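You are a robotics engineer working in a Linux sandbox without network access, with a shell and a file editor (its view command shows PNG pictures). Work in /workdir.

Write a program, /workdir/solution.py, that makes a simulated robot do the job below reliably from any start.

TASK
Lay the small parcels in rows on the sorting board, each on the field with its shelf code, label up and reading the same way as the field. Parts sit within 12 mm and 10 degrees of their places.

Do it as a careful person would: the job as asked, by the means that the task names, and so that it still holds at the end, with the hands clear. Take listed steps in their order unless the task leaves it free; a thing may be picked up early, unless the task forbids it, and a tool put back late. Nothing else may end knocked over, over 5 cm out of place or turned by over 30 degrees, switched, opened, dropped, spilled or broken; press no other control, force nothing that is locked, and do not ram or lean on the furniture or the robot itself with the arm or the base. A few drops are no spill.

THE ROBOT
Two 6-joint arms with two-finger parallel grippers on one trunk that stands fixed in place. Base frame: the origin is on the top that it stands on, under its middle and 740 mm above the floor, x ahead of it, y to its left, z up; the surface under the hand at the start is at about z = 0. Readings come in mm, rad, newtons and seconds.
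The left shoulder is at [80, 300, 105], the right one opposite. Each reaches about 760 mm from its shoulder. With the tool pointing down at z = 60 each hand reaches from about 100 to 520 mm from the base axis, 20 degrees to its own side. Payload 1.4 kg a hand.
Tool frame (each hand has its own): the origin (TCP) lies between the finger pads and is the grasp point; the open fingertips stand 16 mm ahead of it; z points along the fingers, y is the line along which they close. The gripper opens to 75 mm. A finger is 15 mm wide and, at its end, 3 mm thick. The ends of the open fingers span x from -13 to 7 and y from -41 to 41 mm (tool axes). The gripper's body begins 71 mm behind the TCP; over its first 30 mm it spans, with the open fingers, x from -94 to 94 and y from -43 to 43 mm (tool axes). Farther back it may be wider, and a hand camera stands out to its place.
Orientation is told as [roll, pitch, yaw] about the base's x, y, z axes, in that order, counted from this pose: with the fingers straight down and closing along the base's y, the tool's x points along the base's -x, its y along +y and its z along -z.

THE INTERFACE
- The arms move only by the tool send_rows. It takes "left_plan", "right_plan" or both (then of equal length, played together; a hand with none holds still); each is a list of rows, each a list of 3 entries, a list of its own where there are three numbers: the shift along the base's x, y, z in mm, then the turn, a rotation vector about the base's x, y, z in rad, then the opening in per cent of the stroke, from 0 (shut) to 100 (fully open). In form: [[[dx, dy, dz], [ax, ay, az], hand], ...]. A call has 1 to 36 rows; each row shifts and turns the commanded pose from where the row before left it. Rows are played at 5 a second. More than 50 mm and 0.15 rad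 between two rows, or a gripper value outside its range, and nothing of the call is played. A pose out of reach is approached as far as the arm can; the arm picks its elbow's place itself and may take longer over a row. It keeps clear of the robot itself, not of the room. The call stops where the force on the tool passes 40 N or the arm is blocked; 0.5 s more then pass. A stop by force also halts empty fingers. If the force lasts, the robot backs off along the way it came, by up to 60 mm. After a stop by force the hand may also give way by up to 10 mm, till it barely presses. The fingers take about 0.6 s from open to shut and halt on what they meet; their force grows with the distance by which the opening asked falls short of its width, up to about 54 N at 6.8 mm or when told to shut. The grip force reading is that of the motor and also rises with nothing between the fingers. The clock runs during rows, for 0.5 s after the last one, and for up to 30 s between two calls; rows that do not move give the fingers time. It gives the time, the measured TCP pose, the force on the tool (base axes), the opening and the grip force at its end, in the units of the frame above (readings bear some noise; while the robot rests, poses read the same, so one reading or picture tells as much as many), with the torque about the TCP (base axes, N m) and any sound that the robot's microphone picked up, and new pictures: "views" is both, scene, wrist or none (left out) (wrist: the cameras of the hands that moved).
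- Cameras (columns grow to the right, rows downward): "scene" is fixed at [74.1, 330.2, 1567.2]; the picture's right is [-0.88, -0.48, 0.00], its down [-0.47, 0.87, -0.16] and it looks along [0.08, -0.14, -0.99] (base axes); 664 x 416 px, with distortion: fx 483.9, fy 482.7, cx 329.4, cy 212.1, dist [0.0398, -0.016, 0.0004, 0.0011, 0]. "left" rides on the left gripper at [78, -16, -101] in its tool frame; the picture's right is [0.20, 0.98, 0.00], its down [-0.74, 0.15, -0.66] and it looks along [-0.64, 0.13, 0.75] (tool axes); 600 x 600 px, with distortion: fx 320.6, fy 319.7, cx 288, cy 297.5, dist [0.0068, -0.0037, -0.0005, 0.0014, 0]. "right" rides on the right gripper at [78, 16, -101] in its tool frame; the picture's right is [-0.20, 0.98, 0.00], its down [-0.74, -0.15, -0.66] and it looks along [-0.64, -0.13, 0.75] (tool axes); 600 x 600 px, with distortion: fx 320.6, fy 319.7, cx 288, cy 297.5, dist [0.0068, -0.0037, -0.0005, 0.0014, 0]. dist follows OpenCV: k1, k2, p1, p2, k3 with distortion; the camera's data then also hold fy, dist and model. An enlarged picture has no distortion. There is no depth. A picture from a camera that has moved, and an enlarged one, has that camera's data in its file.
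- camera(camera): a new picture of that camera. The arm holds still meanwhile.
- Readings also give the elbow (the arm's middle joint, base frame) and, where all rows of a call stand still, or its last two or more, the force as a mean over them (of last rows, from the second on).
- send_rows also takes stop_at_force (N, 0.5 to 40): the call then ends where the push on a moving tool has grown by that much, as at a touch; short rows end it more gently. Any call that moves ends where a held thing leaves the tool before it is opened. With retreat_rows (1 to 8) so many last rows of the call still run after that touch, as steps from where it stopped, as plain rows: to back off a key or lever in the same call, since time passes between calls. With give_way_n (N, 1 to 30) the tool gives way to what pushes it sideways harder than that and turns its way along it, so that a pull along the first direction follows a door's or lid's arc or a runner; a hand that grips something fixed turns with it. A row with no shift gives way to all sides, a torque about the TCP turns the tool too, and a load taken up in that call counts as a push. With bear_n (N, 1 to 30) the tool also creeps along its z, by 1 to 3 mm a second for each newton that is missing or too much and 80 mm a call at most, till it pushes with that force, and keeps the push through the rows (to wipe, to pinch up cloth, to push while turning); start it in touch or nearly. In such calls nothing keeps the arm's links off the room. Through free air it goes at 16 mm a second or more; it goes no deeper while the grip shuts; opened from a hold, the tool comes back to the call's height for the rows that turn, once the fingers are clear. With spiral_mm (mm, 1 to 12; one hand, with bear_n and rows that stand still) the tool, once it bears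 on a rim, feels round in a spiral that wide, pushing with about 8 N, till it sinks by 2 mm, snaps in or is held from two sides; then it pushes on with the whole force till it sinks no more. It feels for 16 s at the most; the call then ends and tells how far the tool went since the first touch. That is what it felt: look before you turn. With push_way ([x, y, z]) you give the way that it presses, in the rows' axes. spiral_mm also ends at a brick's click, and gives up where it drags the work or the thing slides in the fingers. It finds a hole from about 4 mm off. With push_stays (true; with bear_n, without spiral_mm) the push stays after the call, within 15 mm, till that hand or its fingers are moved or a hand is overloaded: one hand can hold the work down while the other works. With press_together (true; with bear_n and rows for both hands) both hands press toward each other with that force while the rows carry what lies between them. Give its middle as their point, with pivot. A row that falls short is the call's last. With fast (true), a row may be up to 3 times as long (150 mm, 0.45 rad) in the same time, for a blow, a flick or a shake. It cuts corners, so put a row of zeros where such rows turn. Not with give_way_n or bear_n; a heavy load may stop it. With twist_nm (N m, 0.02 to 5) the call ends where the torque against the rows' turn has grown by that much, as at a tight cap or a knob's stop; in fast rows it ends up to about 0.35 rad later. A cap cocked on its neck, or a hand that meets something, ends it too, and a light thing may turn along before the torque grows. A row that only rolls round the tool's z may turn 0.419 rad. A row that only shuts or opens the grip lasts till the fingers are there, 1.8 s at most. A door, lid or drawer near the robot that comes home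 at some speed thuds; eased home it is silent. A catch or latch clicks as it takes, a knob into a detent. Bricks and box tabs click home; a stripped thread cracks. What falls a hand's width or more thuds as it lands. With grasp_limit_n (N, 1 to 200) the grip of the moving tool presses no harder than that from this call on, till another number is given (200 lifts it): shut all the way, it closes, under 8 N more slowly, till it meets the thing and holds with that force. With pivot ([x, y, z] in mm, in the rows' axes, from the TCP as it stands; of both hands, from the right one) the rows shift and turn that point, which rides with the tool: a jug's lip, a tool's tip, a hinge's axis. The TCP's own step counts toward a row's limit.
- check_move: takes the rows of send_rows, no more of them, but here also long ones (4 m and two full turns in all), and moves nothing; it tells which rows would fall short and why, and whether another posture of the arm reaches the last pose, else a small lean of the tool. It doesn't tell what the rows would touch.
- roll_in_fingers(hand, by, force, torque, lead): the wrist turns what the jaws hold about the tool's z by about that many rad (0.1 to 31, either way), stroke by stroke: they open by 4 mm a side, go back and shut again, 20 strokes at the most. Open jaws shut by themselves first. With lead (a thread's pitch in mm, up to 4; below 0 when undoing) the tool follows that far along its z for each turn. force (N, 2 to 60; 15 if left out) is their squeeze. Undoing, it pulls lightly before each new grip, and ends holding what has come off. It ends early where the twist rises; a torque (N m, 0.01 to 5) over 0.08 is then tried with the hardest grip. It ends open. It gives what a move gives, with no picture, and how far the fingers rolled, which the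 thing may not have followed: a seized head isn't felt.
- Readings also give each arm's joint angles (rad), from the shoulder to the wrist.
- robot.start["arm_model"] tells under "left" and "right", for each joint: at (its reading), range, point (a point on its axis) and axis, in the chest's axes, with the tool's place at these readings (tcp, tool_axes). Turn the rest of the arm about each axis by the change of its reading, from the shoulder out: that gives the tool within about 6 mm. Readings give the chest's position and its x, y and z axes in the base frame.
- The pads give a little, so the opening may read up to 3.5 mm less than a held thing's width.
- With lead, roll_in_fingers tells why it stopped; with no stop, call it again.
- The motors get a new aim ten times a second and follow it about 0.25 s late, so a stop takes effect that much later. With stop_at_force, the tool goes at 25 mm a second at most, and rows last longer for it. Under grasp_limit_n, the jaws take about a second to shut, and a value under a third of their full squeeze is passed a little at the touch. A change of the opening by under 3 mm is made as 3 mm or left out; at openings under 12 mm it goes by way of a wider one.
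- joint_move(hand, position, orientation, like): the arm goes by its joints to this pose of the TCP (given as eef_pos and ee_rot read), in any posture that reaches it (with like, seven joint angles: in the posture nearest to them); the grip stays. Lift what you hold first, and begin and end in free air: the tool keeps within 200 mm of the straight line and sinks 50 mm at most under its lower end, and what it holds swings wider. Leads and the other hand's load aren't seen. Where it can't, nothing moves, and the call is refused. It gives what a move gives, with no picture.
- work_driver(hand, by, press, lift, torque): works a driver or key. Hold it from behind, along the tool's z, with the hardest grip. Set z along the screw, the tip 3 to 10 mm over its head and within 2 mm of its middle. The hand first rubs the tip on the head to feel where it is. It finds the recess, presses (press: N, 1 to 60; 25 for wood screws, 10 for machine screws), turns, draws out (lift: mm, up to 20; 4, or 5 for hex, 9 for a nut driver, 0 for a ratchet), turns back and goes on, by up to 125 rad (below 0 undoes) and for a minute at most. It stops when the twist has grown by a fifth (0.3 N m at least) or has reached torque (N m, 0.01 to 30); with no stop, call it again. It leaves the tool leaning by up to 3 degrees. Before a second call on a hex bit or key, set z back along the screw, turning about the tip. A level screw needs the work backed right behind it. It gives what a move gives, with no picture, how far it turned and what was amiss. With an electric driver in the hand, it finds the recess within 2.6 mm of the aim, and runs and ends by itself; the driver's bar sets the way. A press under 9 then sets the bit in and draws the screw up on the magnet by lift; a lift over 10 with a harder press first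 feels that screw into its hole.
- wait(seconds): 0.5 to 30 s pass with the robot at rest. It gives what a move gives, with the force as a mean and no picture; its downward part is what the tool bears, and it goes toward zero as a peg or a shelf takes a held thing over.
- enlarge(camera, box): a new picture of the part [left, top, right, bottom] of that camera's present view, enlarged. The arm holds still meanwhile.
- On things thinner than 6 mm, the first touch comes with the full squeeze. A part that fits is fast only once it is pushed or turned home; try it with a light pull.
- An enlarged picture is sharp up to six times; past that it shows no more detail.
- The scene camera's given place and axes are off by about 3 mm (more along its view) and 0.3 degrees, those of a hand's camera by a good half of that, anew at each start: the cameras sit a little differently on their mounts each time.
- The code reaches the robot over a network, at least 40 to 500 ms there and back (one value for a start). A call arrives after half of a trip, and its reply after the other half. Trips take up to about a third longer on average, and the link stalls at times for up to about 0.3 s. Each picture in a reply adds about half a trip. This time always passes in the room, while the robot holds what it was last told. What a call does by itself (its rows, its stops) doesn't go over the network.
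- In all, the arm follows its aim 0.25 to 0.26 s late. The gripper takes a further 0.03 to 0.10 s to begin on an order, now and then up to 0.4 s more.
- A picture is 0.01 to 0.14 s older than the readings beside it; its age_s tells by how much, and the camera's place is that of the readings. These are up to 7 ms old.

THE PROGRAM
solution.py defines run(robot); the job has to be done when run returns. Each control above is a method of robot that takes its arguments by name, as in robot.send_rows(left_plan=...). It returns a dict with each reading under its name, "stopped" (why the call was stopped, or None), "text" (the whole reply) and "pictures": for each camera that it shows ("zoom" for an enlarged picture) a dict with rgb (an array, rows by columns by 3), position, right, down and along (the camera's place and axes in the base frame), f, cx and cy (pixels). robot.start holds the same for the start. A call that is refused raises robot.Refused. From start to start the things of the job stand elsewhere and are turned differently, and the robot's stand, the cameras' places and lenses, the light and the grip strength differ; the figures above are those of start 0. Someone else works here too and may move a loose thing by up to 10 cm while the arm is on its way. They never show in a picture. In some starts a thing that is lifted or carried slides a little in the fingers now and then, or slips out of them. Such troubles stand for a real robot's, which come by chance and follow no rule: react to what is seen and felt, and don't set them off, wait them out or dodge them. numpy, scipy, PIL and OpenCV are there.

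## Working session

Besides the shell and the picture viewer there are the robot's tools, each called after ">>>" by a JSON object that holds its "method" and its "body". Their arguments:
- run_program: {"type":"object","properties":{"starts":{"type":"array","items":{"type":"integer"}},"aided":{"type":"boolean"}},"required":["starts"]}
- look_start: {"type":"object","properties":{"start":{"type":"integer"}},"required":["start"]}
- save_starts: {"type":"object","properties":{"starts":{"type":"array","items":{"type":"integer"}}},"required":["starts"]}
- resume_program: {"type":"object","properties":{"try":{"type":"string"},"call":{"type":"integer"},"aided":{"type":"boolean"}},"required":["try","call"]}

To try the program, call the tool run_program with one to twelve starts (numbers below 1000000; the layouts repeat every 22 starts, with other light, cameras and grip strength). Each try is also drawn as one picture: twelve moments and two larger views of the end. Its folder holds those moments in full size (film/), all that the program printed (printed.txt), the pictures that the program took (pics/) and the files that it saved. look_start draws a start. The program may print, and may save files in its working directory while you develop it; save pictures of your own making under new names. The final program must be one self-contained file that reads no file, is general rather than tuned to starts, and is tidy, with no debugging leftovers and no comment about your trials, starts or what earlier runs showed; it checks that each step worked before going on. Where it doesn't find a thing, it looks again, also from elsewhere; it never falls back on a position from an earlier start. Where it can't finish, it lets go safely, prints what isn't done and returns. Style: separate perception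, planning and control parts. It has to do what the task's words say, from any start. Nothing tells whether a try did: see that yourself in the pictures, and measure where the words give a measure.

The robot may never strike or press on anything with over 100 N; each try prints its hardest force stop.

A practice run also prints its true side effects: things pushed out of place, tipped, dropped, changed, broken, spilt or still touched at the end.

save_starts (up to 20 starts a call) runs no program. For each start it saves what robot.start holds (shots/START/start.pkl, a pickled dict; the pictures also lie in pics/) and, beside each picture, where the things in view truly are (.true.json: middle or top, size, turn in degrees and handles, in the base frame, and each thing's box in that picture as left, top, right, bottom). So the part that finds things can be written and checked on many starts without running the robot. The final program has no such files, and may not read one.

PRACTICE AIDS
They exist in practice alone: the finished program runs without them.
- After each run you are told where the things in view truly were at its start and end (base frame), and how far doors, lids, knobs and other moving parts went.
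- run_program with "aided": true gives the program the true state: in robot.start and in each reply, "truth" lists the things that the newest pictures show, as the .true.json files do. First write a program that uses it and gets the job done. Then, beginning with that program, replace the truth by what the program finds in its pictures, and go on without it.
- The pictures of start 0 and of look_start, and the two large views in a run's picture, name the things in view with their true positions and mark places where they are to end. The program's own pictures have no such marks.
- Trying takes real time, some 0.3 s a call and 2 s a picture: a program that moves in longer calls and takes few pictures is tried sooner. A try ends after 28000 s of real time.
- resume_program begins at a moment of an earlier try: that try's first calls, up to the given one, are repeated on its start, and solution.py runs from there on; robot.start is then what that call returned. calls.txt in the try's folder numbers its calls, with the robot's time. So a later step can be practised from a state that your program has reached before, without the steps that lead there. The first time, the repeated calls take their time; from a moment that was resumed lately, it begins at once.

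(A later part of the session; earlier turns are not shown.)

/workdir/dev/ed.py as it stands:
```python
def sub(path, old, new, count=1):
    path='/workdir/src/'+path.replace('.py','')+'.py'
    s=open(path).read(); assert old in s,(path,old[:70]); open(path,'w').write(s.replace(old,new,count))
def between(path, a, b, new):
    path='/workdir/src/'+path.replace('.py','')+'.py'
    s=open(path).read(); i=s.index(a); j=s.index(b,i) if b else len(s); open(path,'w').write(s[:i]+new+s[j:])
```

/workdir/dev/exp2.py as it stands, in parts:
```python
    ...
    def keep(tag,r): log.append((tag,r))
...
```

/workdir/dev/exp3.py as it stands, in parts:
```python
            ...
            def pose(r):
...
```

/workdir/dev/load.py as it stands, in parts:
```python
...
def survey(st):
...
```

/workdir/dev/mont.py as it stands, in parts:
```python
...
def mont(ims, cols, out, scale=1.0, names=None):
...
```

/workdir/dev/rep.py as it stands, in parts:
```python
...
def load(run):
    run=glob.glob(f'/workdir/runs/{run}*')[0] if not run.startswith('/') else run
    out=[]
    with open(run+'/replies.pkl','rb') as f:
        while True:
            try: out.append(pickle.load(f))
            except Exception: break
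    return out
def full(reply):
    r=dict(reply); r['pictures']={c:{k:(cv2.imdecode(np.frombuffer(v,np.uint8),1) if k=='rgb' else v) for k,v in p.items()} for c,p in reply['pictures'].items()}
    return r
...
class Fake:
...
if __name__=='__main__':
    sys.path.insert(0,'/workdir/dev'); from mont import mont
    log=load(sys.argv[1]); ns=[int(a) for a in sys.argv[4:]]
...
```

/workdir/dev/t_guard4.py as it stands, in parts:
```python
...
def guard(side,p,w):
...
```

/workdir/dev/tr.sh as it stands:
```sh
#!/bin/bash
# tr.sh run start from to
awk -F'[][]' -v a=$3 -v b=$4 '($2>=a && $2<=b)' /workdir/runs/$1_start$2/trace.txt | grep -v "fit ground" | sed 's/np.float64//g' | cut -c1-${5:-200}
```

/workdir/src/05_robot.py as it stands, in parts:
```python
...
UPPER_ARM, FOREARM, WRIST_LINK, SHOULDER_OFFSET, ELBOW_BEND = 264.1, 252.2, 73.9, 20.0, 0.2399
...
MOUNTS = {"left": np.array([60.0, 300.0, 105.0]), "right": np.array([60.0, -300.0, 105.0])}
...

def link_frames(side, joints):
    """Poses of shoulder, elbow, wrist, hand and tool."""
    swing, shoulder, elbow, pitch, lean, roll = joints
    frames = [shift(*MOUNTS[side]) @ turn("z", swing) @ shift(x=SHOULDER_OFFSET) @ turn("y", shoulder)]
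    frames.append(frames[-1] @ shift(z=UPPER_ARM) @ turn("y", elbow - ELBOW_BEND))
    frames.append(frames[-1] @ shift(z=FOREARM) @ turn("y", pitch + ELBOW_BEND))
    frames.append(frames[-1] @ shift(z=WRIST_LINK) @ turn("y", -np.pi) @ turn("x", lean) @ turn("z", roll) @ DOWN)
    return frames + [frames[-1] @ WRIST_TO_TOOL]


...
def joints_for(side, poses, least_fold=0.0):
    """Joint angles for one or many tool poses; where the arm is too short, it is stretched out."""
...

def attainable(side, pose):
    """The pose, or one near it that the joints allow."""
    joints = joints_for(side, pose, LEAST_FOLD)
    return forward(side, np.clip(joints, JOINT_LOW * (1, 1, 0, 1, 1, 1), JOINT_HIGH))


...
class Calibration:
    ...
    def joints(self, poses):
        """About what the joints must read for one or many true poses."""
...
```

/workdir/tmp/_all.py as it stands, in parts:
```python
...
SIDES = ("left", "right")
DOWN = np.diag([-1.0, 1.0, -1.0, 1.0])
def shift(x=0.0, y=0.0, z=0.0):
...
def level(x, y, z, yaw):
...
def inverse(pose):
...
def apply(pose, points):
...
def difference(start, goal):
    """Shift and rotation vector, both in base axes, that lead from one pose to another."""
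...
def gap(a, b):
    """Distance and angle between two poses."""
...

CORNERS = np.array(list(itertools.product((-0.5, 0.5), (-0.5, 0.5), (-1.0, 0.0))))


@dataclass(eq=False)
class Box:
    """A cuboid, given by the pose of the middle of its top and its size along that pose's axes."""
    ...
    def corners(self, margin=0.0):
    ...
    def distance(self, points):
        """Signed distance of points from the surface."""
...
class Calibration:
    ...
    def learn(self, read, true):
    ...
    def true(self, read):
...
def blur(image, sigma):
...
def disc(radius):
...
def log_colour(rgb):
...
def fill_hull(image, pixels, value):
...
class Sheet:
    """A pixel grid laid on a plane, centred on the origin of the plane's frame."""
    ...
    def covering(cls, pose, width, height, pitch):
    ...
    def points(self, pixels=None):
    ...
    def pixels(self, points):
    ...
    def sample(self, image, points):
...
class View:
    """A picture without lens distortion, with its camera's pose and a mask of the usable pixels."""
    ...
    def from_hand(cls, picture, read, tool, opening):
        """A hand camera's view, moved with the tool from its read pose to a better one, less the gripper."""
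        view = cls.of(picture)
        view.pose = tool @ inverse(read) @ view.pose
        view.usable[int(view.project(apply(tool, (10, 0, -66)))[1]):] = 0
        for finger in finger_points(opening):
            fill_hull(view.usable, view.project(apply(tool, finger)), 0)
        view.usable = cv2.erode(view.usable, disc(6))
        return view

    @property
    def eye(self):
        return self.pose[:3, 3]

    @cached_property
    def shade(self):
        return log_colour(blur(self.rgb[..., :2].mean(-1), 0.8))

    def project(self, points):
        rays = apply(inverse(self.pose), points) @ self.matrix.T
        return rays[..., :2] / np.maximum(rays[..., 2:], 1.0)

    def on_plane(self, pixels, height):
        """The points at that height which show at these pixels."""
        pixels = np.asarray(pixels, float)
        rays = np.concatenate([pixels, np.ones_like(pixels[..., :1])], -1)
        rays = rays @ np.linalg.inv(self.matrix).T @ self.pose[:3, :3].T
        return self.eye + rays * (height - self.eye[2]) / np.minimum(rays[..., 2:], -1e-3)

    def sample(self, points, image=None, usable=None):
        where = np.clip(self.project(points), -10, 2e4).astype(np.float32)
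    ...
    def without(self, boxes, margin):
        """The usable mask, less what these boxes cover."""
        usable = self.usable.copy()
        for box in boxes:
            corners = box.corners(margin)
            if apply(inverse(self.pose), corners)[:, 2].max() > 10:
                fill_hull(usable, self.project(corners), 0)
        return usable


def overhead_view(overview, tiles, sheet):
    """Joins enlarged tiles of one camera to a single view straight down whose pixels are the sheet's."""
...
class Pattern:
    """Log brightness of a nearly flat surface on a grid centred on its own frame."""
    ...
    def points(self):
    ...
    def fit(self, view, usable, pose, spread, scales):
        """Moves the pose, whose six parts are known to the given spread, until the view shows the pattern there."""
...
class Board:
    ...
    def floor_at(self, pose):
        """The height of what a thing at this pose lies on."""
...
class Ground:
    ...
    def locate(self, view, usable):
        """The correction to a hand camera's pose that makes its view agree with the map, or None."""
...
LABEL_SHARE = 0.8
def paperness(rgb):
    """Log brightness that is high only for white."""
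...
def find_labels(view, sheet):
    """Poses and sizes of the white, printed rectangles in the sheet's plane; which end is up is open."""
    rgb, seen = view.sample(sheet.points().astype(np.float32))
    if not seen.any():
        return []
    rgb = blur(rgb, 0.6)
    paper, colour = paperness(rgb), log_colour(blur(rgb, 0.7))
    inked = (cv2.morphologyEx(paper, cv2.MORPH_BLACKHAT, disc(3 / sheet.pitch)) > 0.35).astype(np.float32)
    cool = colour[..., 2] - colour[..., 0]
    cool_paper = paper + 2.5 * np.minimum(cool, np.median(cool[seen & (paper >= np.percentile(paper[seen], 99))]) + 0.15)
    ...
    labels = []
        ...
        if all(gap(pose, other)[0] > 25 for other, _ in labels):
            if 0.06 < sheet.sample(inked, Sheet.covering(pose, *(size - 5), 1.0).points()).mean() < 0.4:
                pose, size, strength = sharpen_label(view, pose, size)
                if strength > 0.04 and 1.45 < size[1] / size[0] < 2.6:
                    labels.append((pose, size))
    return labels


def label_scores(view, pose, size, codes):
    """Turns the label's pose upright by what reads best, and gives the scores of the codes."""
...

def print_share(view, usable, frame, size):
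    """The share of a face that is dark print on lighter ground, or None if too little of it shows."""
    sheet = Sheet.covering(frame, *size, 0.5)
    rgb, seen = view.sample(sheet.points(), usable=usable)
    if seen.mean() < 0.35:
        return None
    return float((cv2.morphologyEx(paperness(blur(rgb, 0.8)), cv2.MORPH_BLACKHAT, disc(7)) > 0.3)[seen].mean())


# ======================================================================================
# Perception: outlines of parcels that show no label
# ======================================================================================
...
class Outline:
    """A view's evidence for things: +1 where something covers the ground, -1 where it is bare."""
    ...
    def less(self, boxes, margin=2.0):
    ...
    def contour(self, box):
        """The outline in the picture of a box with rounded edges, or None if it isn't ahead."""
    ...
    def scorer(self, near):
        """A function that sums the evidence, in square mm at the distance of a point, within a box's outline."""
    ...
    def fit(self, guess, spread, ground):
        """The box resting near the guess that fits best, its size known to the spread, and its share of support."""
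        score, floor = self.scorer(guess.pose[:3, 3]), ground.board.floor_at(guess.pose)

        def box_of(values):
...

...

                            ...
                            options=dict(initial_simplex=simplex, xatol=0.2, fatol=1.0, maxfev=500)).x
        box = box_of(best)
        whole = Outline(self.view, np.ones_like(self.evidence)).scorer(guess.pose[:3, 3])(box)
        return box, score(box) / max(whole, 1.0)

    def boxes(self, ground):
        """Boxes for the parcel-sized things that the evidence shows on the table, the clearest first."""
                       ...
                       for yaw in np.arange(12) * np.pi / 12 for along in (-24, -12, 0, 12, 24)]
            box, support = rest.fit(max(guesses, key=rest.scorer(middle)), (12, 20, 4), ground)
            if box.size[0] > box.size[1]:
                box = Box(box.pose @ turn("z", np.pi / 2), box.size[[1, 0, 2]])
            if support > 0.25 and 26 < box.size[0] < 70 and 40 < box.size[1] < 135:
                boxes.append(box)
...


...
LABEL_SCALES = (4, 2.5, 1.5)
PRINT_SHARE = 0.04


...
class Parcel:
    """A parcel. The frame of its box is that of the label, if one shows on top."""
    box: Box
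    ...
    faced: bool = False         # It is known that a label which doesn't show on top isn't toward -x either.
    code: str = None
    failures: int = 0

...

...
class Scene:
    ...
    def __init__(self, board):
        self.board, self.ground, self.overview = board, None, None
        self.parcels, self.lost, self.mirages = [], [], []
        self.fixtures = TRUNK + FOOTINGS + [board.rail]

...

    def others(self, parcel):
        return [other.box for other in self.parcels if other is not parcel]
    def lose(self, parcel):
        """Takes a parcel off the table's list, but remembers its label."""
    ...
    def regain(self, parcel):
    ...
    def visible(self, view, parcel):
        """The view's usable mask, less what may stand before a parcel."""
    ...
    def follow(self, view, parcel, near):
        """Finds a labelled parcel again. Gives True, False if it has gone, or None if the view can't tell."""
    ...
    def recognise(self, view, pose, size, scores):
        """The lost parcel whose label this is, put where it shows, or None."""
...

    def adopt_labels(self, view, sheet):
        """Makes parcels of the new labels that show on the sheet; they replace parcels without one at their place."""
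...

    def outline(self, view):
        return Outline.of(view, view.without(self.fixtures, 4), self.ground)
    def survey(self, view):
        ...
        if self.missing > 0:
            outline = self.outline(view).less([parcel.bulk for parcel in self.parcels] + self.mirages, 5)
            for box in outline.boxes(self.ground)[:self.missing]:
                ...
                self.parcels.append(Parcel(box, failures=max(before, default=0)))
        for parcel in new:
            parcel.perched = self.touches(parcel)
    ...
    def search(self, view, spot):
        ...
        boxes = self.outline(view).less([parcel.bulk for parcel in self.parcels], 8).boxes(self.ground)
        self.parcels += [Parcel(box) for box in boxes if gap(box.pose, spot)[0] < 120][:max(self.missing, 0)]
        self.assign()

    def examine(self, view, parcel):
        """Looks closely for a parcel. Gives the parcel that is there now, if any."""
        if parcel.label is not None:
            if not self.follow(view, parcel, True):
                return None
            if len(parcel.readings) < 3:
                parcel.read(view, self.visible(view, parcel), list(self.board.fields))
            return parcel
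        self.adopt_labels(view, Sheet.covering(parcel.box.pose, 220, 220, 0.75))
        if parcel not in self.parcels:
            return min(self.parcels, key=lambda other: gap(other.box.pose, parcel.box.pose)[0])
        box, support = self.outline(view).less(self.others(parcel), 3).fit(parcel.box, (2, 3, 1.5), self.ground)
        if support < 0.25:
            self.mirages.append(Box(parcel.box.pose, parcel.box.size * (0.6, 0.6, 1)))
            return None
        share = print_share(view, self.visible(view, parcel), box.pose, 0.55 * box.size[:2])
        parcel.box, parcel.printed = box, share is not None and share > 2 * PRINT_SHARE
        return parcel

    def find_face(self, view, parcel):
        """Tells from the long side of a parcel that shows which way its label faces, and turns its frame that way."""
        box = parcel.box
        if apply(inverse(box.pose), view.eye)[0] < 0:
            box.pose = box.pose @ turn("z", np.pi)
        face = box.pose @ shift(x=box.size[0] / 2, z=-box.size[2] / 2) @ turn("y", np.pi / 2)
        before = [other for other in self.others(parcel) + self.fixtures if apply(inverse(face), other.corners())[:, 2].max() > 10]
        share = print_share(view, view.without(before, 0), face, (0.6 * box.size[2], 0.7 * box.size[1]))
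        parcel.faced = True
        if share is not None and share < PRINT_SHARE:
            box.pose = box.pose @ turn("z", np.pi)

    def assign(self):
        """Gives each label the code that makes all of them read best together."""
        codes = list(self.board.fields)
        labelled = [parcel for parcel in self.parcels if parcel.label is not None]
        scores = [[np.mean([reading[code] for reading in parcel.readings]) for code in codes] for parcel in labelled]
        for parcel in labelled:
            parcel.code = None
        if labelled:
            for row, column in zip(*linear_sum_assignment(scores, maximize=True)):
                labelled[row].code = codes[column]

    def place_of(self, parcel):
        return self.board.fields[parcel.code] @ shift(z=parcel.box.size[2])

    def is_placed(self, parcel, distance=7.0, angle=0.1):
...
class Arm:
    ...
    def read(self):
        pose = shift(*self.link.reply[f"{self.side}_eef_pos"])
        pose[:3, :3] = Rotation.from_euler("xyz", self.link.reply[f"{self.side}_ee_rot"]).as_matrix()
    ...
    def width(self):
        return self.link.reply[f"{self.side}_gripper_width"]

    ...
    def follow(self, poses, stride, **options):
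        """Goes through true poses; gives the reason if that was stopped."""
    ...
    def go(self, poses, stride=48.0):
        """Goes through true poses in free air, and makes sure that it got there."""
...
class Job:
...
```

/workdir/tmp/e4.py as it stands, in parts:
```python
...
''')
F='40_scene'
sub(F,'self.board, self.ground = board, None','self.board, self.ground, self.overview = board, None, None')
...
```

```bash
cd /workdir; grep -n "MOVE\|survey\|SWEEP\|INSPECT" runs/009_start10/trace.txt | cut -c1-140 | sed -n 4,30p; grep -n "None (378\|None -> ('(37[0-9].[0-9],-5" runs/009_start10/trace.txt | cut -c1-170|head -5
```

```text
53:[25] INSPECT None (311.5,-35.9,50.2 y-44.7 t0.0) top 
59:[27] INSPECT None (360.9,-440.8,51.8 y105.3 t0.0) sideways 
69:[30] MOVE None tip right tip from (360.9,-440.2,52.0 y104.7 t0.0) to (380.0,-149.7,47.2 y90.0 t60.2) grasp (0.0,0.0,-13.0 y0.0 t0.0) cost
101:[43] INSPECT None (380.2,-138.0,40.9 y90.0 t0.0) top 
107:[45] MOVE 8-4 place right place from (379.6,-140.5,40.9 y86.0 t0.0) to (223.0,-135.8,40.9 y89.8 t0.0) grasp (0.0,0.0,-10.9 y0.0 t0.0) co
140:[59] MOVE 11-3 place right place from (420.8,-671.1,42.0 y-5.4 t0.0) to (363.5,-207.2,47.0 y89.8 t0.0) grasp (-0.0,15.0,-13.0 y-90.0 t20
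173:[73] MOVE 11-2 place right place from (302.8,-27.0,50.2 y140.3 t0.0) to (363.2,-278.3,50.2 y89.8 t0.0) grasp (0.0,0.0,-13.0 y0.0 t0.0) c
208:[88] MOVE 8-2 place right place from (188.8,-609.5,42.0 y86.5 t0.0) to (222.5,-278.2,47.0 y89.8 t0.0) grasp (0.0,0.0,-13.0 y0.0 t0.0) co
241:[102] MOVE 11-1 place left rest from (204.5,203.1,42.0 y77.7 t0.0) to (275.0,0.0,47.0 y90.0 t0.0) grasp (0.0,0.0,-13.0 y0.0 t0.0) cost 9
277:[118] MOVE 11-1 place right place from (275.1,0.0,39.2 y90.3 t0.0) to (363.0,-349.5,39.2 y89.8 t0.0) grasp (0.0,0.0,-9.2 y0.0 t0.0) cost
313:[134] MOVE 8-1 place left rest from (402.6,106.9,42.0 y-77.3 t0.0) to (275.0,-35.0,47.0 y-135.0 t0.0) grasp (0.0,0.0,-13.0 y90.0 t10.0) 
351:[151] MOVE 8-1 place right place from (272.8,-36.3,59.9 y-135.3 t0.0) to (222.2,-349.4,59.9 y89.8 t0.0) grasp (0.0,0.0,-13.0 y0.0 t0.0) 
388:[168] MOVE 11-4 place right rest from (242.6,-437.7,42.0 y-95.7 t0.0) to (275.0,-35.0,47.0 y45.0 t0.0) grasp (0.0,0.0,-13.0 y0.0 t0.0) c
421:[182] MOVE 11-4 place right place from (273.8,-34.6,53.9 y45.0 t0.0) to (363.8,-136.0,53.9 y89.8 t0.0) grasp (0.0,0.0,-13.0 y0.0 t0.0) c
454:[196] MOVE 8-3 place left rest from (343.4,308.5,42.0 y-33.7 t0.0) to (275.0,-35.0,47.0 y135.0 t0.0) grasp (0.0,0.0,-13.0 y0.0 t0.0) cos
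493:[214] MOVE 8-3 place right place from (274.5,-35.1,57.9 y135.0 t0.0) to (222.7,-207.0,57.9 y89.8 t0.0) grasp (0.0,0.0,-13.0 y0.0 t0.0) c
531:[231] MOVE 8-6 place right place from (383.3,-549.6,42.0 y92.4 t0.0) to (223.5,6.6,47.0 y89.8 t0.0) grasp (-4.5,-32.0,7.2 y-38.2 t44.0) 
539:[233] MOVE 11-6 place right place from (132.7,-498.5,42.0 y84.4 t0.0) to (364.3,6.4,47.0 y89.8 t0.0) grasp (0.0,0.0,-13.0 y0.0 t0.0) cos
573:[247] MOVE 11-5 place left place from (246.6,319.9,42.0 y20.9 t0.0) to (364.0,-64.8,47.0 y89.8 t0.0) grasp (0.0,0.0,-13.0 y-90.0 t20.0) 
612:[264] MOVE 8-5 place left place from (413.4,196.3,42.0 y-98.1 t0.0) to (223.3,-64.6,47.0 y89.8 t0.0) grasp (0.0,0.0,-13.0 y0.0 t0.0) cos
648:[280] MOVE None clear right clear from (378.5,-526.9,51.8 y92.8 t0.0) to (205.0,105.0,51.8 y-90.0 t0.0) grasp (1.6,0.0,3.3 y90.0 t6.9) c
677:[305] survey 13
691:[305] MOVE 8-6 place right place from (382.9,-549.0,40.1 y92.2 t0.0) to (223.5,6.6,45.1 y89.8 t0.0) grasp (0.0,0.0,-13.0 y0.0 t0.0) cost
706:[321] survey 12
719:[321] MOVE 8-6 place right place from (314.3,-508.3,40.1 y92.5 t0.0) to (223.5,6.6,45.1 y89.8 t0.0) grasp (0.0,0.0,-13.0 y0.0 t0.0) cost
755:[347] survey 12
```

```bash
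cd /workdir; dev/tr.sh 009 10 25 27 190 | grep -v "rows"; dev/tr.sh 009 10 45 45 190 | grep -v "rows"; grep -n "outline" runs/009_start10/trace.txt | cut -c1-150; python3 dev/pics.py 3 0.8 009_10:27,30,45
```

```text
[25]    -> (280.4,-6.5,141.3 y-135.1 t61.6) err [ 2.  -0.7  2.1] [-0.5 -0.3 -0. ]
[25] INSPECT None (311.5,-35.9,50.2 y-44.7 t0.0) top 
[26]    -> (311.5,-35.9,115.0 y28.3 t2.0) err [ 0.1 -0.4  5. ] [0.2 0.3 0.7]
[27]    located l (312.3,-37.8,121.4 y8.9 t1.8) miss [ 0.8 -1.5  1.4] [-0.2  0.1  0.1]
[27]   examine None -> ('(302.8,-27.0,50.2 y140.3 t0.0)', [54.5, 109.3, 45.2], [(43, '11-2'), (35, '11-1')]) true 11-2 [315.0, -26.0, 28.0] y141.0 t0
[27] INSPECT None (360.9,-440.8,51.8 y105.3 t0.0) sideways 
[45]    located r (381.6,-139.3,118.2 y-175.4 t1.0) miss [2.8 1.3 0.4] [-0.9  0.1 -0.1]
[45]   examine None -> ('(379.6,-140.5,40.9 y86.0 t0.0)', [55.7, 102.2, 35.9], [(46, '8-4'), (37, '11-4')]) true 8-4 [392.0, -139.0, 23.0] y86.0 t0
[45] MOVE 8-4 place right place from (379.6,-140.5,40.9 y86.0 t0.0) to (223.0,-135.8,40.9 y89.8 t0.0) grasp (0.0,0.0,-10.9 y0.0 t0.0) cost 4.1 real 187
20:[13]      outline [ 3.4 -3.6  2.2] [0.  0.  0.4] [ 50.3 111.8  49.2] support 0.86
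29:[15]      outline [ 0.6  1.8 -0.5] [ 0.   0.  -0.5] [ 49.3 110.9  48.7] support 0.94
65:[30]      outline [-0.   0.6  0.2] [ 0.   0.  -0.6] [37.7 96.7 52. ] support 0.47
74:[32]      outline [ 2.6  1.2 -0.4] [0.  0.  0.3] [37.7 97.9 51.6] support 0.74
```

View /workdir/tmp/a.png

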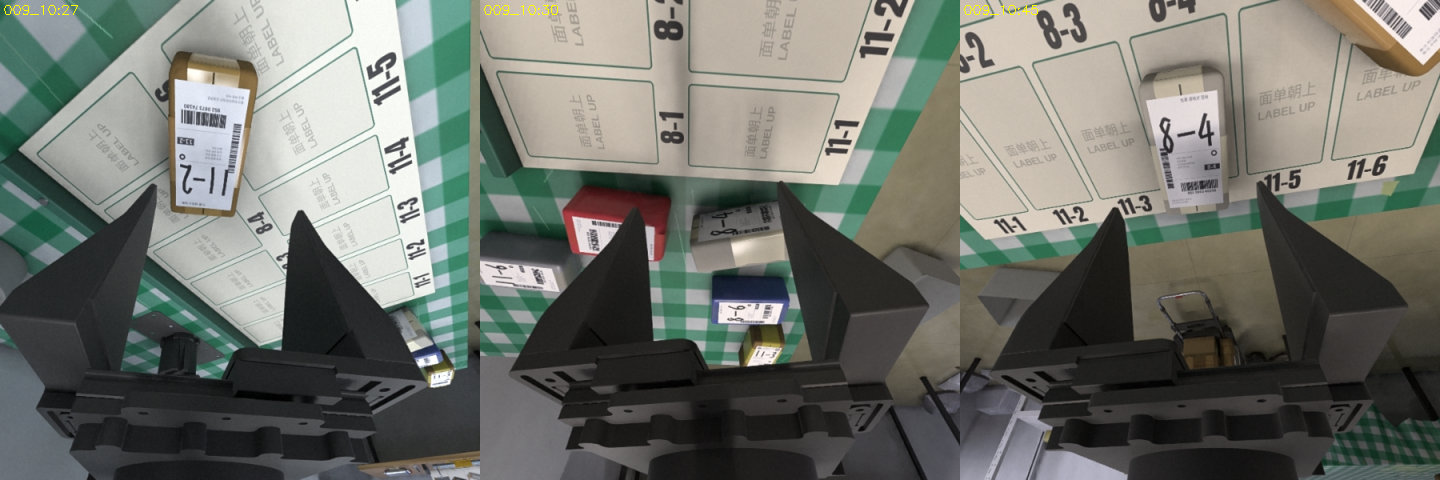

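```bash
cd /workdir; cat > tmp/e1.py <<'E'
import sys; sys.path.insert(0,'/workdir/dev')
from ed import *
sub('00_geometry','''(-1.0, 0.0))))
''','''(-1.0, 0.0))))
EDGES = [(a, b) for a, b in itertools.combinations(range(8), 2) if a ^ b in (1, 2, 4)]
''')
between('10_views','''            corners = box.corners(margin)
            if apply''','''        return usable

''','''            corners = box.corners(margin)
            depth = apply(inverse(self.pose), corners)[:, 2] - 20
            cuts = [(corners[b] * depth[a] - corners[a] * depth[b]) / (depth[a] - depth[b])
                    for a, b in EDGES if depth[a] * depth[b] < 0]
            if depth.max() > 0:
                fill_hull(usable, self.project(np.vstack([corners[depth > 0], *cuts])), 0)
''')
E
python3 tmp/e1.py; cat > dev/t_replay.py <<'E'
"""Rebuilds the ground map of a run and gives its wrist views with the logged tool poses."""
import sys,re; sys.path.insert(0,'/workdir/dev')
from load import *
from rep import load as lo, full, Fake, Done
def first_scene(run):
    log=lo('/workdir/runs/'+run.replace('_','_start')); job=Job(Fake(log)); job.survey(); return log,job
def read_at(log,n,side):
    while side+'_eef_pos' not in log[n][2]: n-=1
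    r=log[n][2]; pose=shift(*r[side+'_eef_pos']); pose[:3,:3]=Rotation.from_euler('xyz',r[side+'_ee_rot']).as_matrix(); return pose@DOWN,r[side+'_gripper_width']
def truth_at(log,n):
    SZ=dict(zip([f"{a}-{b}" for a in (8, 11) for b in range(1, 7)], [(52,108,50),(50,104,42),(46,88,54),(54,100,36),(48,110,46),(52,92,40),(48,98,33),(54,106,45),(46,102,38),(50,86,48),(52,96,31),(47,94,43)]))
    out={}
    for _,_,r in log[:n+1]:
        for t in r.get('truth') or []:
            if 'parcel' in t['name']: out[min(SZ,key=lambda k:np.abs(np.array(SZ[k])-t['size']).sum())]=t
    return out
def views(run,log,job):
    """Yields call number, side, view (located if possible), located flag, hidden boxes."""
    for n,(name,kw,r) in enumerate(log):
        if name=='camera' and kw['camera'] in SIDES:
            side=kw['camera']; arm=job.arms[side]; read,w=read_at(log,n,side); tool=arm.calibration.true(read)
            view=View.from_hand(full(r)['pictures'][side],read,tool,w)
            yield n,arm,read,tool,view
def true_boxes(log,n,off):
    out={}
    for k,t in truth_at(log,n).items():
        c=np.array(t['centre'])+off; out[k]=Box(level(c[0],c[1],c[2]+27,np.radians(t['yaw'])),np.array([60,112,54.]) if t['tilt']<30 else np.array([112,112,54.]))
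    return out
E
cat > tmp/t1.py <<'E'
import sys; sys.path.insert(0,'/workdir/dev')
from t_replay import *
ims=[]
for run,call,guess in (('009_11',15,Box(level(110.5,75.4,48.9,np.radians(112.1)),np.array([51.4,109.6,48.9]))),('009_15',75,Box(level(346.4,-0.4,59.1,0),np.array([46.2,109.1,54.1])))):
    log,job=first_scene(run); sc=job.scene
    for n,arm,read,tool,view in views(run,log,job):
        if n>call: break
        if n not in (12,14,26,28,30,call): continue
        hidden=sc.others(None)+sc.fixtures+[guess]
        c=sc.ground.locate(view,view.without(hidden,5))
        if c is not None: arm.calibration.learn(read,c@tool); view.pose=c@view.pose
        if n==call:
            o=sc.outline(view); box,s=o.fit(guess,(2,3,1.5),sc.ground); print(run,c is not None and difference(tool,c@tool).round(2),box.pose[:3,3].round(),s)
            im=view.rgb[...,::-1].copy(); im[view.without(sc.fixtures,4)==0]//=3; cv2.polylines(im,[(o.contour(box)*2).astype(np.int32)],True,(0,0,255)); ims+=[im,cv2.cvtColor(cv2.resize((o.evidence*127+127).astype(np.uint8),(600,600)),8)]
mont(ims,4,'/workdir/tmp/a.png',0.7)
E
python3 tmp/t1.py
```

```text
009_11 [-24.86  -3.66  -2.12   0.04  -0.04  -0.11] [111.  77.  50.] 0.8686372155488136
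009_15 [-0.91 -0.85 -0.35  0.01 -0.   -0.  ] [331.   0.  59.] 0.9423135502272802
```

View /workdir/tmp/a.png

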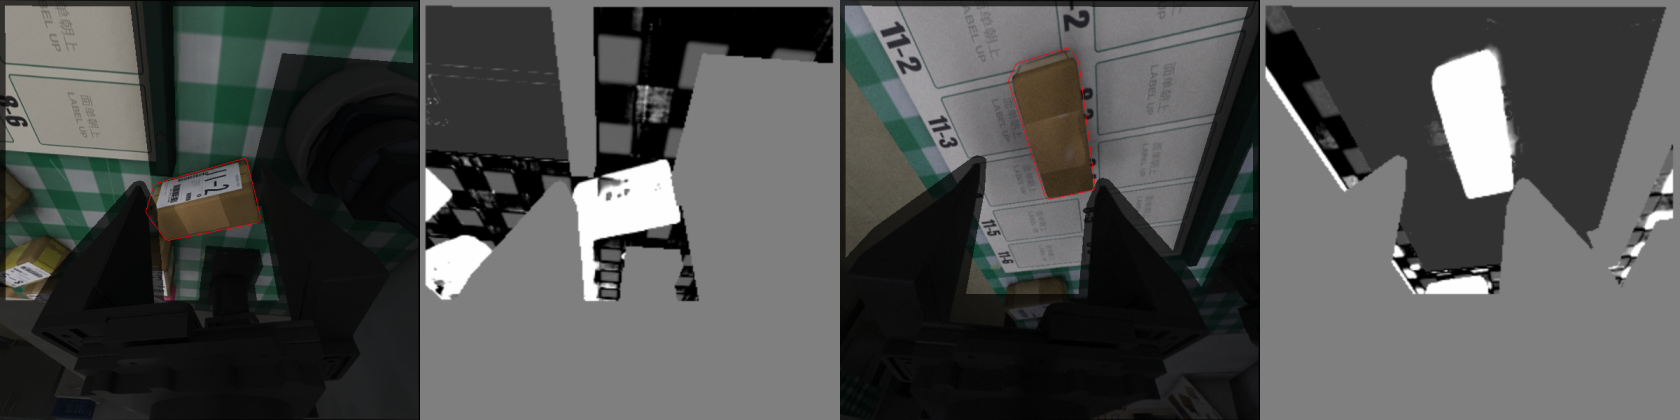

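```bash
cd /workdir; nproc; cat > dev/t_all_labels.py <<'E'
import sys; sys.path.insert(0,'/workdir/dev')
from t_replay import *
import _all as A, pickle
cv2.setNumThreads(1)
run=sys.argv[1]; log,job=first_scene(run); sc=job.scene; codes=list(sc.board.fields)
tr=truth_at(log,14); ds=[np.array(tr[p.code]['centre'][:2])-p.box.pose[:2,3] for p in sc.parcels if p.code]; off=-np.r_[np.median(ds,0),0]
out=[]; nl=0; tot=0; keep=[]
def stats(view,pose,size):
    rgb,_=view.sample(Sheet.covering(pose,*(size-5),0.75).points()); bh=cv2.morphologyEx(paperness(blur(rgb,0.6)),cv2.MORPH_BLACKHAT,disc(4))
    return [float((bh>t).mean()) for t in (0.35,0.6,0.9)]
for p in sc.parcels:
    if p.code: out.append(('scene',run,0,p.code,True,max(p.readings[0].values()),stats(sc.overview,p.box.pose,p.label_size),p.label_size,0))
for n,arm,read,tool,view in views(run,log,job):
    if tool[2,3]<100: continue
    tb=true_boxes(log,n,off); c=sc.ground.locate(view,view.without(list(tb.values())+sc.fixtures,3)); tot+=1
    if c is None: nl+=1; continue
    arm.calibration.learn(read,c@tool); view.pose=c@view.pose
    keep.append((n,view.pose))
    if arm.width<0 or read_at(log,n,arm.side)[1]<58: continue
    for pose,size in find_labels(view,Sheet.covering(level(*(c@tool)[:2,3],42,0),300,300,0.75)):
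        pose,scores=label_scores(view,pose,size,codes); px=view.project(pose[:3,3])
        d={k:np.linalg.norm(view.on_plane(px,2*t['centre'][2])[:2]-t['centre'][:2]-off[:2]) for k,t in truth_at(log,n).items()}; k=min(d,key=d.get)
        ray=view.eye-pose[:3,3]
        out.append(('hand',run,n,k,d[k]<25 and truth_at(log,n)[k]['tilt']<20,max(scores.values()),stats(view,pose,size),size,np.degrees(np.arccos(ray[2]/np.linalg.norm(ray))),max(scores,key=scores.get),d[k]))
print(run,'not located',nl,'of',tot)
pickle.dump((out,keep,off),open(f'/workdir/tmp/lab_{run}.pkl','wb'))
E
time (for s in 1 2 5 10 11 12 15 22; do echo 009_$s; done | OMP_NUM_THREADS=1 OPENBLAS_NUM_THREADS=1 xargs -P 4 -n1 python3 dev/t_all_labels.py)
```

```text
2
009_10 not located 5 of 55
009_5 not located 10 of 60
009_2 not located 12 of 61
009_1 not located 6 of 57
009_12 not located 6 of 54
009_15 not located 11 of 81
009_22 not located 11 of 69
009_11 not located 6 of 97
real	3m46.967s
user	6m59.224s
sys	0m3.262s
```

```bash
cd /workdir; cat > tmp/t2.py <<'E'
import pickle,glob,numpy as np
R=[r for f in sorted(glob.glob('/workdir/tmp/lab_009*.pkl')) for r in pickle.load(open(f,'rb'))[0]]
for kind in ('scene','hand'):
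    T=[r for r in R if r[0]==kind and r[4]]
    print(kind,len(T),'score',np.percentile([r[5] for r in T],[0,1,5,25,50,100]).round(),'ink',[np.percentile([r[6][i] for r in T],[0,1,5,50,100]).round(3).tolist() for i in range(3)])
for r in R:
    if not r[4]: print('false',r[1:4],round(r[5]),np.round(r[6],3),r[7].round(),round(r[8]),r[9],round(r[10]))
T=[r for r in R if r[0]=='hand' and r[4]]
for lo,hi in ((0,15),(15,25),(25,35),(35,45),(45,70)):
    S=[r for r in T if lo<=r[8]<hi]; print(lo,hi,len(S),'right',np.mean([r[9]==r[3] for r in S]).round(2),'score',np.percentile([r[5] for r in S],[0,5,50]).round(),'pos',np.percentile([r[10] for r in S],[50,90,100]).round(1))
for r in T:
    if r[9]!=r[3]: print('misread',r[1:4],round(r[5]),r[7].round(),round(r[8]),r[9],round(r[10]))
import collections
for k in sorted({r[3] for r in R}):
    S=np.array([r[7] for r in R if r[0]=='scene' and r[3]==k]); Hh=np.array([r[7][1]/r[7][0] for r in T if r[3]==k])
    if len(S): print(k,np.percentile(S[:,1]/S[:,0],[0,50,100]).round(2),S.mean(0).round(1),len(Hh) and np.percentile(Hh,[0,10,50,90,100]).round(2))
E
python3 tmp/t2.py
```

```text
scene 79 score [27. 27. 28. 31. 34. 44.] ink [[0.062, 0.063, 0.069, 0.101, 0.146], [0.022, 0.027, 0.03, 0.052, 0.082], [0.0, 0.0, 0.0, 0.021, 0.044]]
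hand 326 score [ 7. 25. 27. 32. 37. 48.] ink [[0.06, 0.064, 0.072, 0.11, 0.145], [0.005, 0.022, 0.032, 0.058, 0.086], [0.0, 0.0, 0.003, 0.029, 0.054]]
0 15 13 right 1.0 score [38. 38. 38.] pos [1.  1.3 1.7]
15 25 98 right 1.0 score [26. 27. 34.] pos [2.2 3.7 5.3]
25 35 155 right 0.99 score [26. 28. 38.] pos [ 2.6  4.5 16.5]
35 45 40 right 0.95 score [ 7. 26. 35.] pos [ 3.4  6.5 15. ]
45 70 20 right 0.85 score [24. 25. 32.] pos [ 3.2  8.8 18.1]
misread ('009_11', 183, '8-5') 7 [38. 61.] 44 11-4 15
misread ('009_12', 173, '11-6') 34 [38. 58.] 34 11-1 13
misread ('009_15', 222, '11-6') 30 [39. 79.] 53 11-1 7
misread ('009_15', 234, '11-6') 34 [39. 58.] 34 11-1 12
misread ('009_2', 264, '8-4') 8 [33. 82.] 36 11-4 8
misread ('009_5', 161, '8-2') 31 [40. 86.] 49 11-2 2
misread ('009_5', 194, '8-2') 31 [40. 86.] 50 11-2 2
11-1 [2.13 2.13 2.13] [37.2 79.2] [1.59 2.11 2.12 2.13 2.14]
11-3 [2.27 2.34 2.39] [35.8 83.5] [1.72 1.89 2.35 2.36 2.39]
11-4 [1.69 1.71 1.72] [39.8 68. ] [1.63 1.69 1.7  1.72 1.73]
11-5 [1.78 1.86 1.88] [41.7 77.2] [1.79 1.85 1.87 1.88 1.88]
11-6 [1.95 2.05 2.2 ] [37.8 78.2] [1.5  2.02 2.05 2.06 2.08]
8-1 [2.13 2.13 2.17] [42.2 90.5] [1.57 2.12 2.15 2.16 2.25]
8-2 [2.08 2.16 2.2 ] [39.7 85.6] [2.14 2.15 2.16 2.17 2.17]
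8-3 [1.89 1.93 1.97] [36.5 70.5] [1.9  1.94 1.95 1.97 1.97]
8-5 [2.42 2.42 2.47] [37.9 92. ] [1.6  1.78 2.43 2.45 2.45]
8-6 [1.74 1.77 1.77] [41.8 74. ] [1.69 1.75 1.77 1.78 1.8 ]
```

```bash
cd /workdir; cat > tmp/t3.py <<'E'
import sys; sys.path.insert(0,'/workdir/dev')
from t_replay import *
import pickle,glob
ASP={'11-1':2.13,'11-3':2.35,'11-4':1.71,'11-5':1.87,'11-6':2.05,'8-1':2.15,'8-2':2.16,'8-3':1.95,'8-5':2.43,'8-6':1.77,'8-4':1.85,'11-2':2.0}
ims=[];names=[];cases=[]
for f in sorted(glob.glob('/workdir/tmp/lab_009*.pkl')):
    R,keep,off=pickle.load(open(f,'rb')); keep=dict(keep); log=None
    for r in R:
        if r[0]=='hand' and abs(r[7][1]/r[7][0]/ASP[r[3]]-1)>0.07:
            log=log or lo('/workdir/runs/'+r[1].replace('_','_start')); n=r[2]; side=log[n][1]['camera']; read,w=read_at(log,n,side)
            view=View.from_hand(full(log[n][2])['pictures'][side],read,read,w); view.pose=keep[n]
            t=truth_at(log,n)[r[3]]; c=np.array(t['centre'])+off; P=level(c[0],c[1],42,np.radians(t['yaw']))
            sh=Sheet.covering(P,90,140,0.5); rgb,seen=view.sample(sh.points()); im=rgb[...,::-1].copy(); im[~seen]//=3
            for pose,size in find_labels(view,Sheet.covering(level(c[0],c[1],42,0),200,200,0.75)):
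                cv2.polylines(im,[sh.pixels(apply(pose,np.array([(-1,-1,0),(1,-1,0),(1,1,0),(-1,1,0)])*np.r_[size/2,0])).astype(np.int32)],True,(0,0,255))
            ims.append(im); names.append(f'{r[1][4:]}:{n} {r[8]:.0f}')
mont(ims,10,'/workdir/tmp/a.png',1.0,names)
E
python3 tmp/t3.py
```

```text
(no output)
```

View /workdir/tmp/a.png

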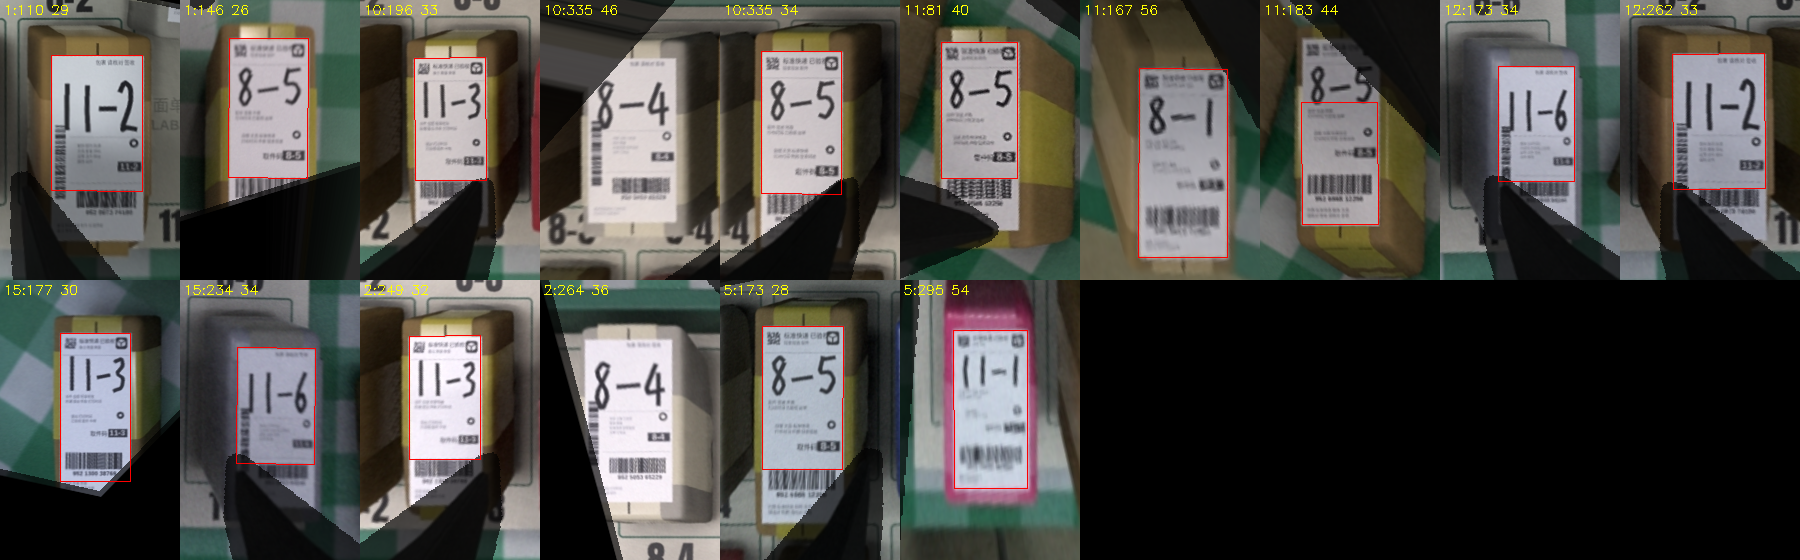

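```bash
cd /workdir; cat > tmp/e2.py <<'E'
import sys; sys.path.insert(0,'/workdir/dev')
from ed import *
# ---- labels
sub('30_labels','if 0.06 < sheet.sample(inked','if 0.035 < sheet.sample(inked')
sub('30_labels','''                if strength > 0.04 and 1.45 < size[1] / size[0] < 2.6:''','''                whole = view.sample(Sheet.covering(pose, *(size + (5, 16)), 1.5).points())[1].all()
                if whole and strength > 0.04 and 1.45 < size[1] / size[0] < 2.6:''')
between('30_labels','def print_share',None,'''def print_share(view, usable, frame, size):
    """The share of a face that is dark print on white ground, or None if too little of it shows."""
    rgb, seen = view.sample(Sheet.covering(frame, *size, 0.5).points(), usable=usable)
    if seen.mean() < 0.35:
        return None
    rgb = blur(rgb, 0.8)
    white = np.ptp(log_colour(cv2.morphologyEx(rgb, cv2.MORPH_CLOSE, disc(7))), axis=-1) < 0.45
    return float((white & (cv2.morphologyEx(log_colour(rgb.mean(-1)), cv2.MORPH_BLACKHAT, disc(7)) > 0.3))[seen].mean())


''')
# ---- outlines
sub('35_outlines','''"""The box resting near the guess that fits best, its size known to the spread, and its share of support."""''',
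 '''"""The box resting near the guess that fits best, its size known to the spread."""''')
between('35_outlines','''        box = box_of(best)
''','''    def boxes''','''        return box_of(best)

    def support(self, box):
        """The mean evidence within a box's outline, and the share of it for which there is any."""
        whole, known, evidence = (Outline(self.view, image.astype(np.float32)).scorer(box.pose[:3, 3])(box)
                                  for image in (np.ones_like(self.evidence), self.evidence != 0, self.evidence))
        return evidence / max(whole, 1.0), known / max(whole, 1.0)

''')
sub('35_outlines','box, support = rest.fit(','box = rest.fit(')
sub('35_outlines','if support > 0.25 and 26 < box.size[0] < 70 and 40 < box.size[1] < 135:','if rest.support(box)[0] > 0.25 and 26 < box.size[0] < 70 and 40 < box.size[1] < 135 and box.pose[0, 3] > 0:')
# ---- scene
sub('40_scene','''    code: str = None
''','''    suspected: bool = False     # Only an outline seen from afar speaks for it.
    code: str = None
''')
sub('40_scene','self.parcels, self.lost, self.mirages = [], [], []','self.parcels, self.lost, self.refuted = [], [], []')
between('40_scene','''    @property
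    def missing''','''    def others''','''    @property
    def missing(self):
        """How many more fields there are than parcels, suspected ones included."""
        return len(self.board.fields) - len(self.parcels)

    def doubts(self, pose):
        """How often a close look has shown nothing at this place."""
        return sum(gap(pose, other)[0] < 12 for other in self.refuted)

    def drop_suspects(self):
        self.parcels = [parcel for parcel in self.parcels if not parcel.suspected]

''')
between('40_scene','    def adopt_labels','    def outline','''    def is_known(self, view, pose):
        """Whether the line of sight to a label meets the top of a parcel whose label is known."""
        pixel = view.project(pose[:3, 3])
        return any(np.all(np.abs(apply(inverse(box.pose), view.on_plane(pixel, box.pose[2, 3]))[:2]) < box.size[:2] / 2)
                   for box in (parcel.box for parcel in self.parcels if parcel.label is not None))

    def adopt_labels(self, view, sheet):
        """Makes parcels of the new labels that show on the sheet; they replace parcels without one at their place."""
        for pose, size in find_labels(view, sheet):
            sight = view.eye - pose[:3, 3]
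            if np.hypot(*sight[:2]) > 1.2 * sight[2] or self.is_known(view, pose) or self.doubts(pose) > 1:
                continue
            pose, scores = label_scores(view, pose, size, list(self.board.fields))
            if max(scores.values()) < LEAST_READING:
                continue
            under = [parcel for parcel in self.parcels if parcel.label is None and parcel.box.distance(pose[:3, 3]) < 12]
            if (found := self.recognise(view, pose, size, scores)) is None:
                shade, seen = view.sample(Sheet.covering(pose, *(size + 4), 0.75).points(), view.shade)
                box = Box(pose, np.r_[size / LABEL_SHARE, pose[2, 3] - self.board.floor_at(pose)])
                sized = any(parcel.sized and abs(parcel.box.pose[2, 3] - pose[2, 3]) < 1 for parcel in under)
                found = Parcel(box, Pattern(shade, seen, 0.75), [scores], None if sized else view.eye.copy(), sized)
            self.parcels = [parcel for parcel in self.parcels if parcel not in under]
            self.regain(found)

''')
sub('40_scene','PRINT_SHARE = 0.04\n','PRINT_SHARE, LEAST_READING = 0.05, 20.0\n')
between('40_scene','''            outline = self.outline(view).less([parcel.bulk for parcel in self.parcels] + self.mirages, 5)''','''        for parcel in new:''','''            for box in self.outline(view).less([parcel.bulk for parcel in self.parcels], 5).boxes(self.ground):
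                before = [parcel.failures for parcel in blanks if gap(parcel.box.pose, box.pose)[0] < 30]
                if self.doubts(box.pose) < 2:
                    self.parcels.append(Parcel(box, suspected=True, failures=max(before + [self.doubts(box.pose)])))
''')
sub('40_scene','''self.parcels += [Parcel(box) for box in boxes if gap(box.pose, spot)[0] < 120][:max(self.missing, 0)]''',
'''self.parcels += [Parcel(box, suspected=True) for box in boxes if gap(box.pose, spot)[0] < 120 and not self.doubts(box.pose)]''')
between('40_scene','    def examine','    def find_face','''    def examine(self, view, parcel):
        """Looks closely for a parcel. Gives the parcel that is there now, if any."""
        if parcel.label is not None:
            seen = self.follow(view, parcel, True)
            if seen and len(parcel.readings) < 3:
                parcel.read(view, self.visible(view, parcel), list(self.board.fields))
        else:
            known = list(self.parcels)
            self.adopt_labels(view, Sheet.covering(parcel.box.pose, 200, 220, 0.75))
            if parcel not in self.parcels:
                return min((other for other in self.parcels if other not in known), key=lambda other: gap(other.box.pose, parcel.box.pose)[0])
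            seen = self.trace(view, parcel)
        if seen is False:
            self.refuted.append(parcel.box.pose)
            self.lose(parcel)
        return parcel if seen else None

    def trace(self, view, parcel):
        """Fits a parcel to its outline. Gives True, False if it isn't there, or None if the view can't tell."""
        outline = self.outline(view).less(self.others(parcel), 3)
        box = outline.fit(parcel.box, (2, 3, 1.5), self.ground)
        support, shown = outline.support(box)
        if shown < 0.3 or support < 0.35 * shown:
            return False if shown > 0.5 and support < 0.15 * shown else None
        share = print_share(view, self.visible(view, parcel), box.pose, 0.55 * box.size[:2])
        parcel.box, parcel.suspected, parcel.printed = box, False, share is not None and share > PRINT_SHARE
        return True

''')
between('40_scene','    def assign','    def place_of','''    def assign(self):
        """Gives each label the code that makes all of them read best together. Once all are found, suspects go."""
        codes = list(self.board.fields)
        labelled = [parcel for parcel in self.parcels if parcel.label is not None]
        scores = [[sum(reading[code] for reading in parcel.readings) for code in codes] for parcel in labelled]
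        for parcel in labelled:
            parcel.code = None
        if labelled:
            for row, column in zip(*linear_sum_assignment(scores, maximize=True)):
                labelled[row].code = codes[column]
        if sum(not parcel.suspected for parcel in self.parcels) >= len(codes):
            self.drop_suspects()

''')
# ---- guard
sub('05_robot','''def link_frames''','''# Balls, in the tool's frame, that the robot keeps clear of the arm's own foot and upper arm.
HAND_BALLS = np.array([(x, sign * y, z, radius) for sign in (1, -1) for x, y, z, radius in (
    (3, 40, -2, 14), (-27, 27, -32, 34), (-2, 52, -60, 21), (-50, 37, -67, 37), (-86, 68, -64, 11), (80, 14, -115, 22))], float)


def link_frames''')
sub('05_robot','''

# Balls,''','''
# Balls,''')
sub('05_robot','''def attainable''','''def self_room(side, poses, joints):
    """For many tool poses, how far the hand stays from where the robot won't take it for fear of meeting itself."""
    room = np.full(len(poses), 100.0)
    near = np.linalg.norm(poses[:, :2, 3] - MOUNTS[side][:2], axis=1) < 290
    balls = HAND_BALLS[:, :3] @ poses[near, :3, :3].transpose(0, 2, 1) + poses[near, None, :3, 3] - MOUNTS[side]
    foot = np.linalg.norm(np.maximum(np.abs(balls) - (14, 83, np.inf), 0), axis=-1)
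    foot = np.hypot(foot, np.maximum(balls[..., 2] + MOUNTS[side][2] - 52, 0)) - 20
    swing, shoulder = joints[near, 0], joints[near, 1]
    outward = np.stack([np.cos(swing), np.sin(swing), 0 * swing], 1)[:, None]
    along = outward * np.sin(shoulder)[:, None, None] + np.cos(shoulder)[:, None, None] * (0, 0, 1)
    balls = balls - SHOULDER_OFFSET * outward
    upper_arm = np.linalg.norm(balls - np.clip((balls * along).sum(-1, keepdims=True), 0, UPPER_ARM) * along, axis=-1) - 41
    room[near] = (np.minimum(foot, upper_arm) - HAND_BALLS[:, 3]).min(1, initial=100.0)
    return room


def attainable''')
E
python3 tmp/e2.py; sed -n 12,28p src/05_robot.py; cat > tmp/t4.py <<'E'
import sys,pickle; sys.path.insert(0,'/workdir/dev')
from load import *
bound,free=pickle.load(open('/workdir/tmp/guard.pkl','rb')); rb,rf=pickle.load(open('/workdir/tmp/guard_real.pkl','rb'))
for name,items in (('bound',bound),('real',rb),('free',free+rf)):
    d=np.array([self_room(it[0],it[1][None],joints_for(it[0],it[1][None]))[0] for it in items]); print(name,np.percentile(d,[0,1,5,25,50,75,95,98,99,100]).round(1))
E
python3 tmp/t4.py
```

```text
JOINT_HIGH = np.array([2.58, 2.05, 3.05, 1.535, 1.535, 2.059])
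LEAST_FOLD = 0.33
STROKE, TIP = 75.0, 16.0
# A finger's sections: the distance from its end, its span along the tool's x and its thickness.
FINGER = np.array([(0, -13, 7, 3), (15, -25, 7, 5), (30, -37, 8, 8), (45, -49, 8, 12), (62, -62, 8, 25), (82, -78, 8, 27)], float)
TRUNK = [Box(level(0, 0, 40, 0), np.array([112.0, 112.0, 40.0])), Box(level(0, 0, 700, 0), np.array([70.0, 70.0, 700.0]))]
FOOTINGS = [Box(level(*mount[:2], height, 0), np.array([*size, height])) for mount in MOUNTS.values()
            for size, height in (((76.0, 204.0), 22.0), ((80.0, 80.0), 150.0))]

# Balls, in the tool's frame, that the robot keeps clear of the arm's own foot and upper arm.
HAND_BALLS = np.array([(x, sign * y, z, radius) for sign in (1, -1) for x, y, z, radius in (
    (3, 40, -2, 14), (-27, 27, -32, 34), (-2, 52, -60, 21), (-50, 37, -67, 37), (-86, 68, -64, 11), (80, 14, -115, 22))], float)


def link_frames(side, joints):
    """Poses of shoulder, elbow, wrist, hand and tool."""
    swing, shoulder, elbow, pitch, lean, roll = joints
bound [-30.7 -26.1 -13.8  -2.6  -0.3   2.2   6.6   7.9   9.1 100. ]
real [-2.1 -2.  -1.9 -1.5 -1.  -0.5  4.2  4.3  4.3  4.3]
free [-31.7 -22.1 -12.5   4.3  34.5  74.2  90.4  98.2  99.8 100. ]
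```

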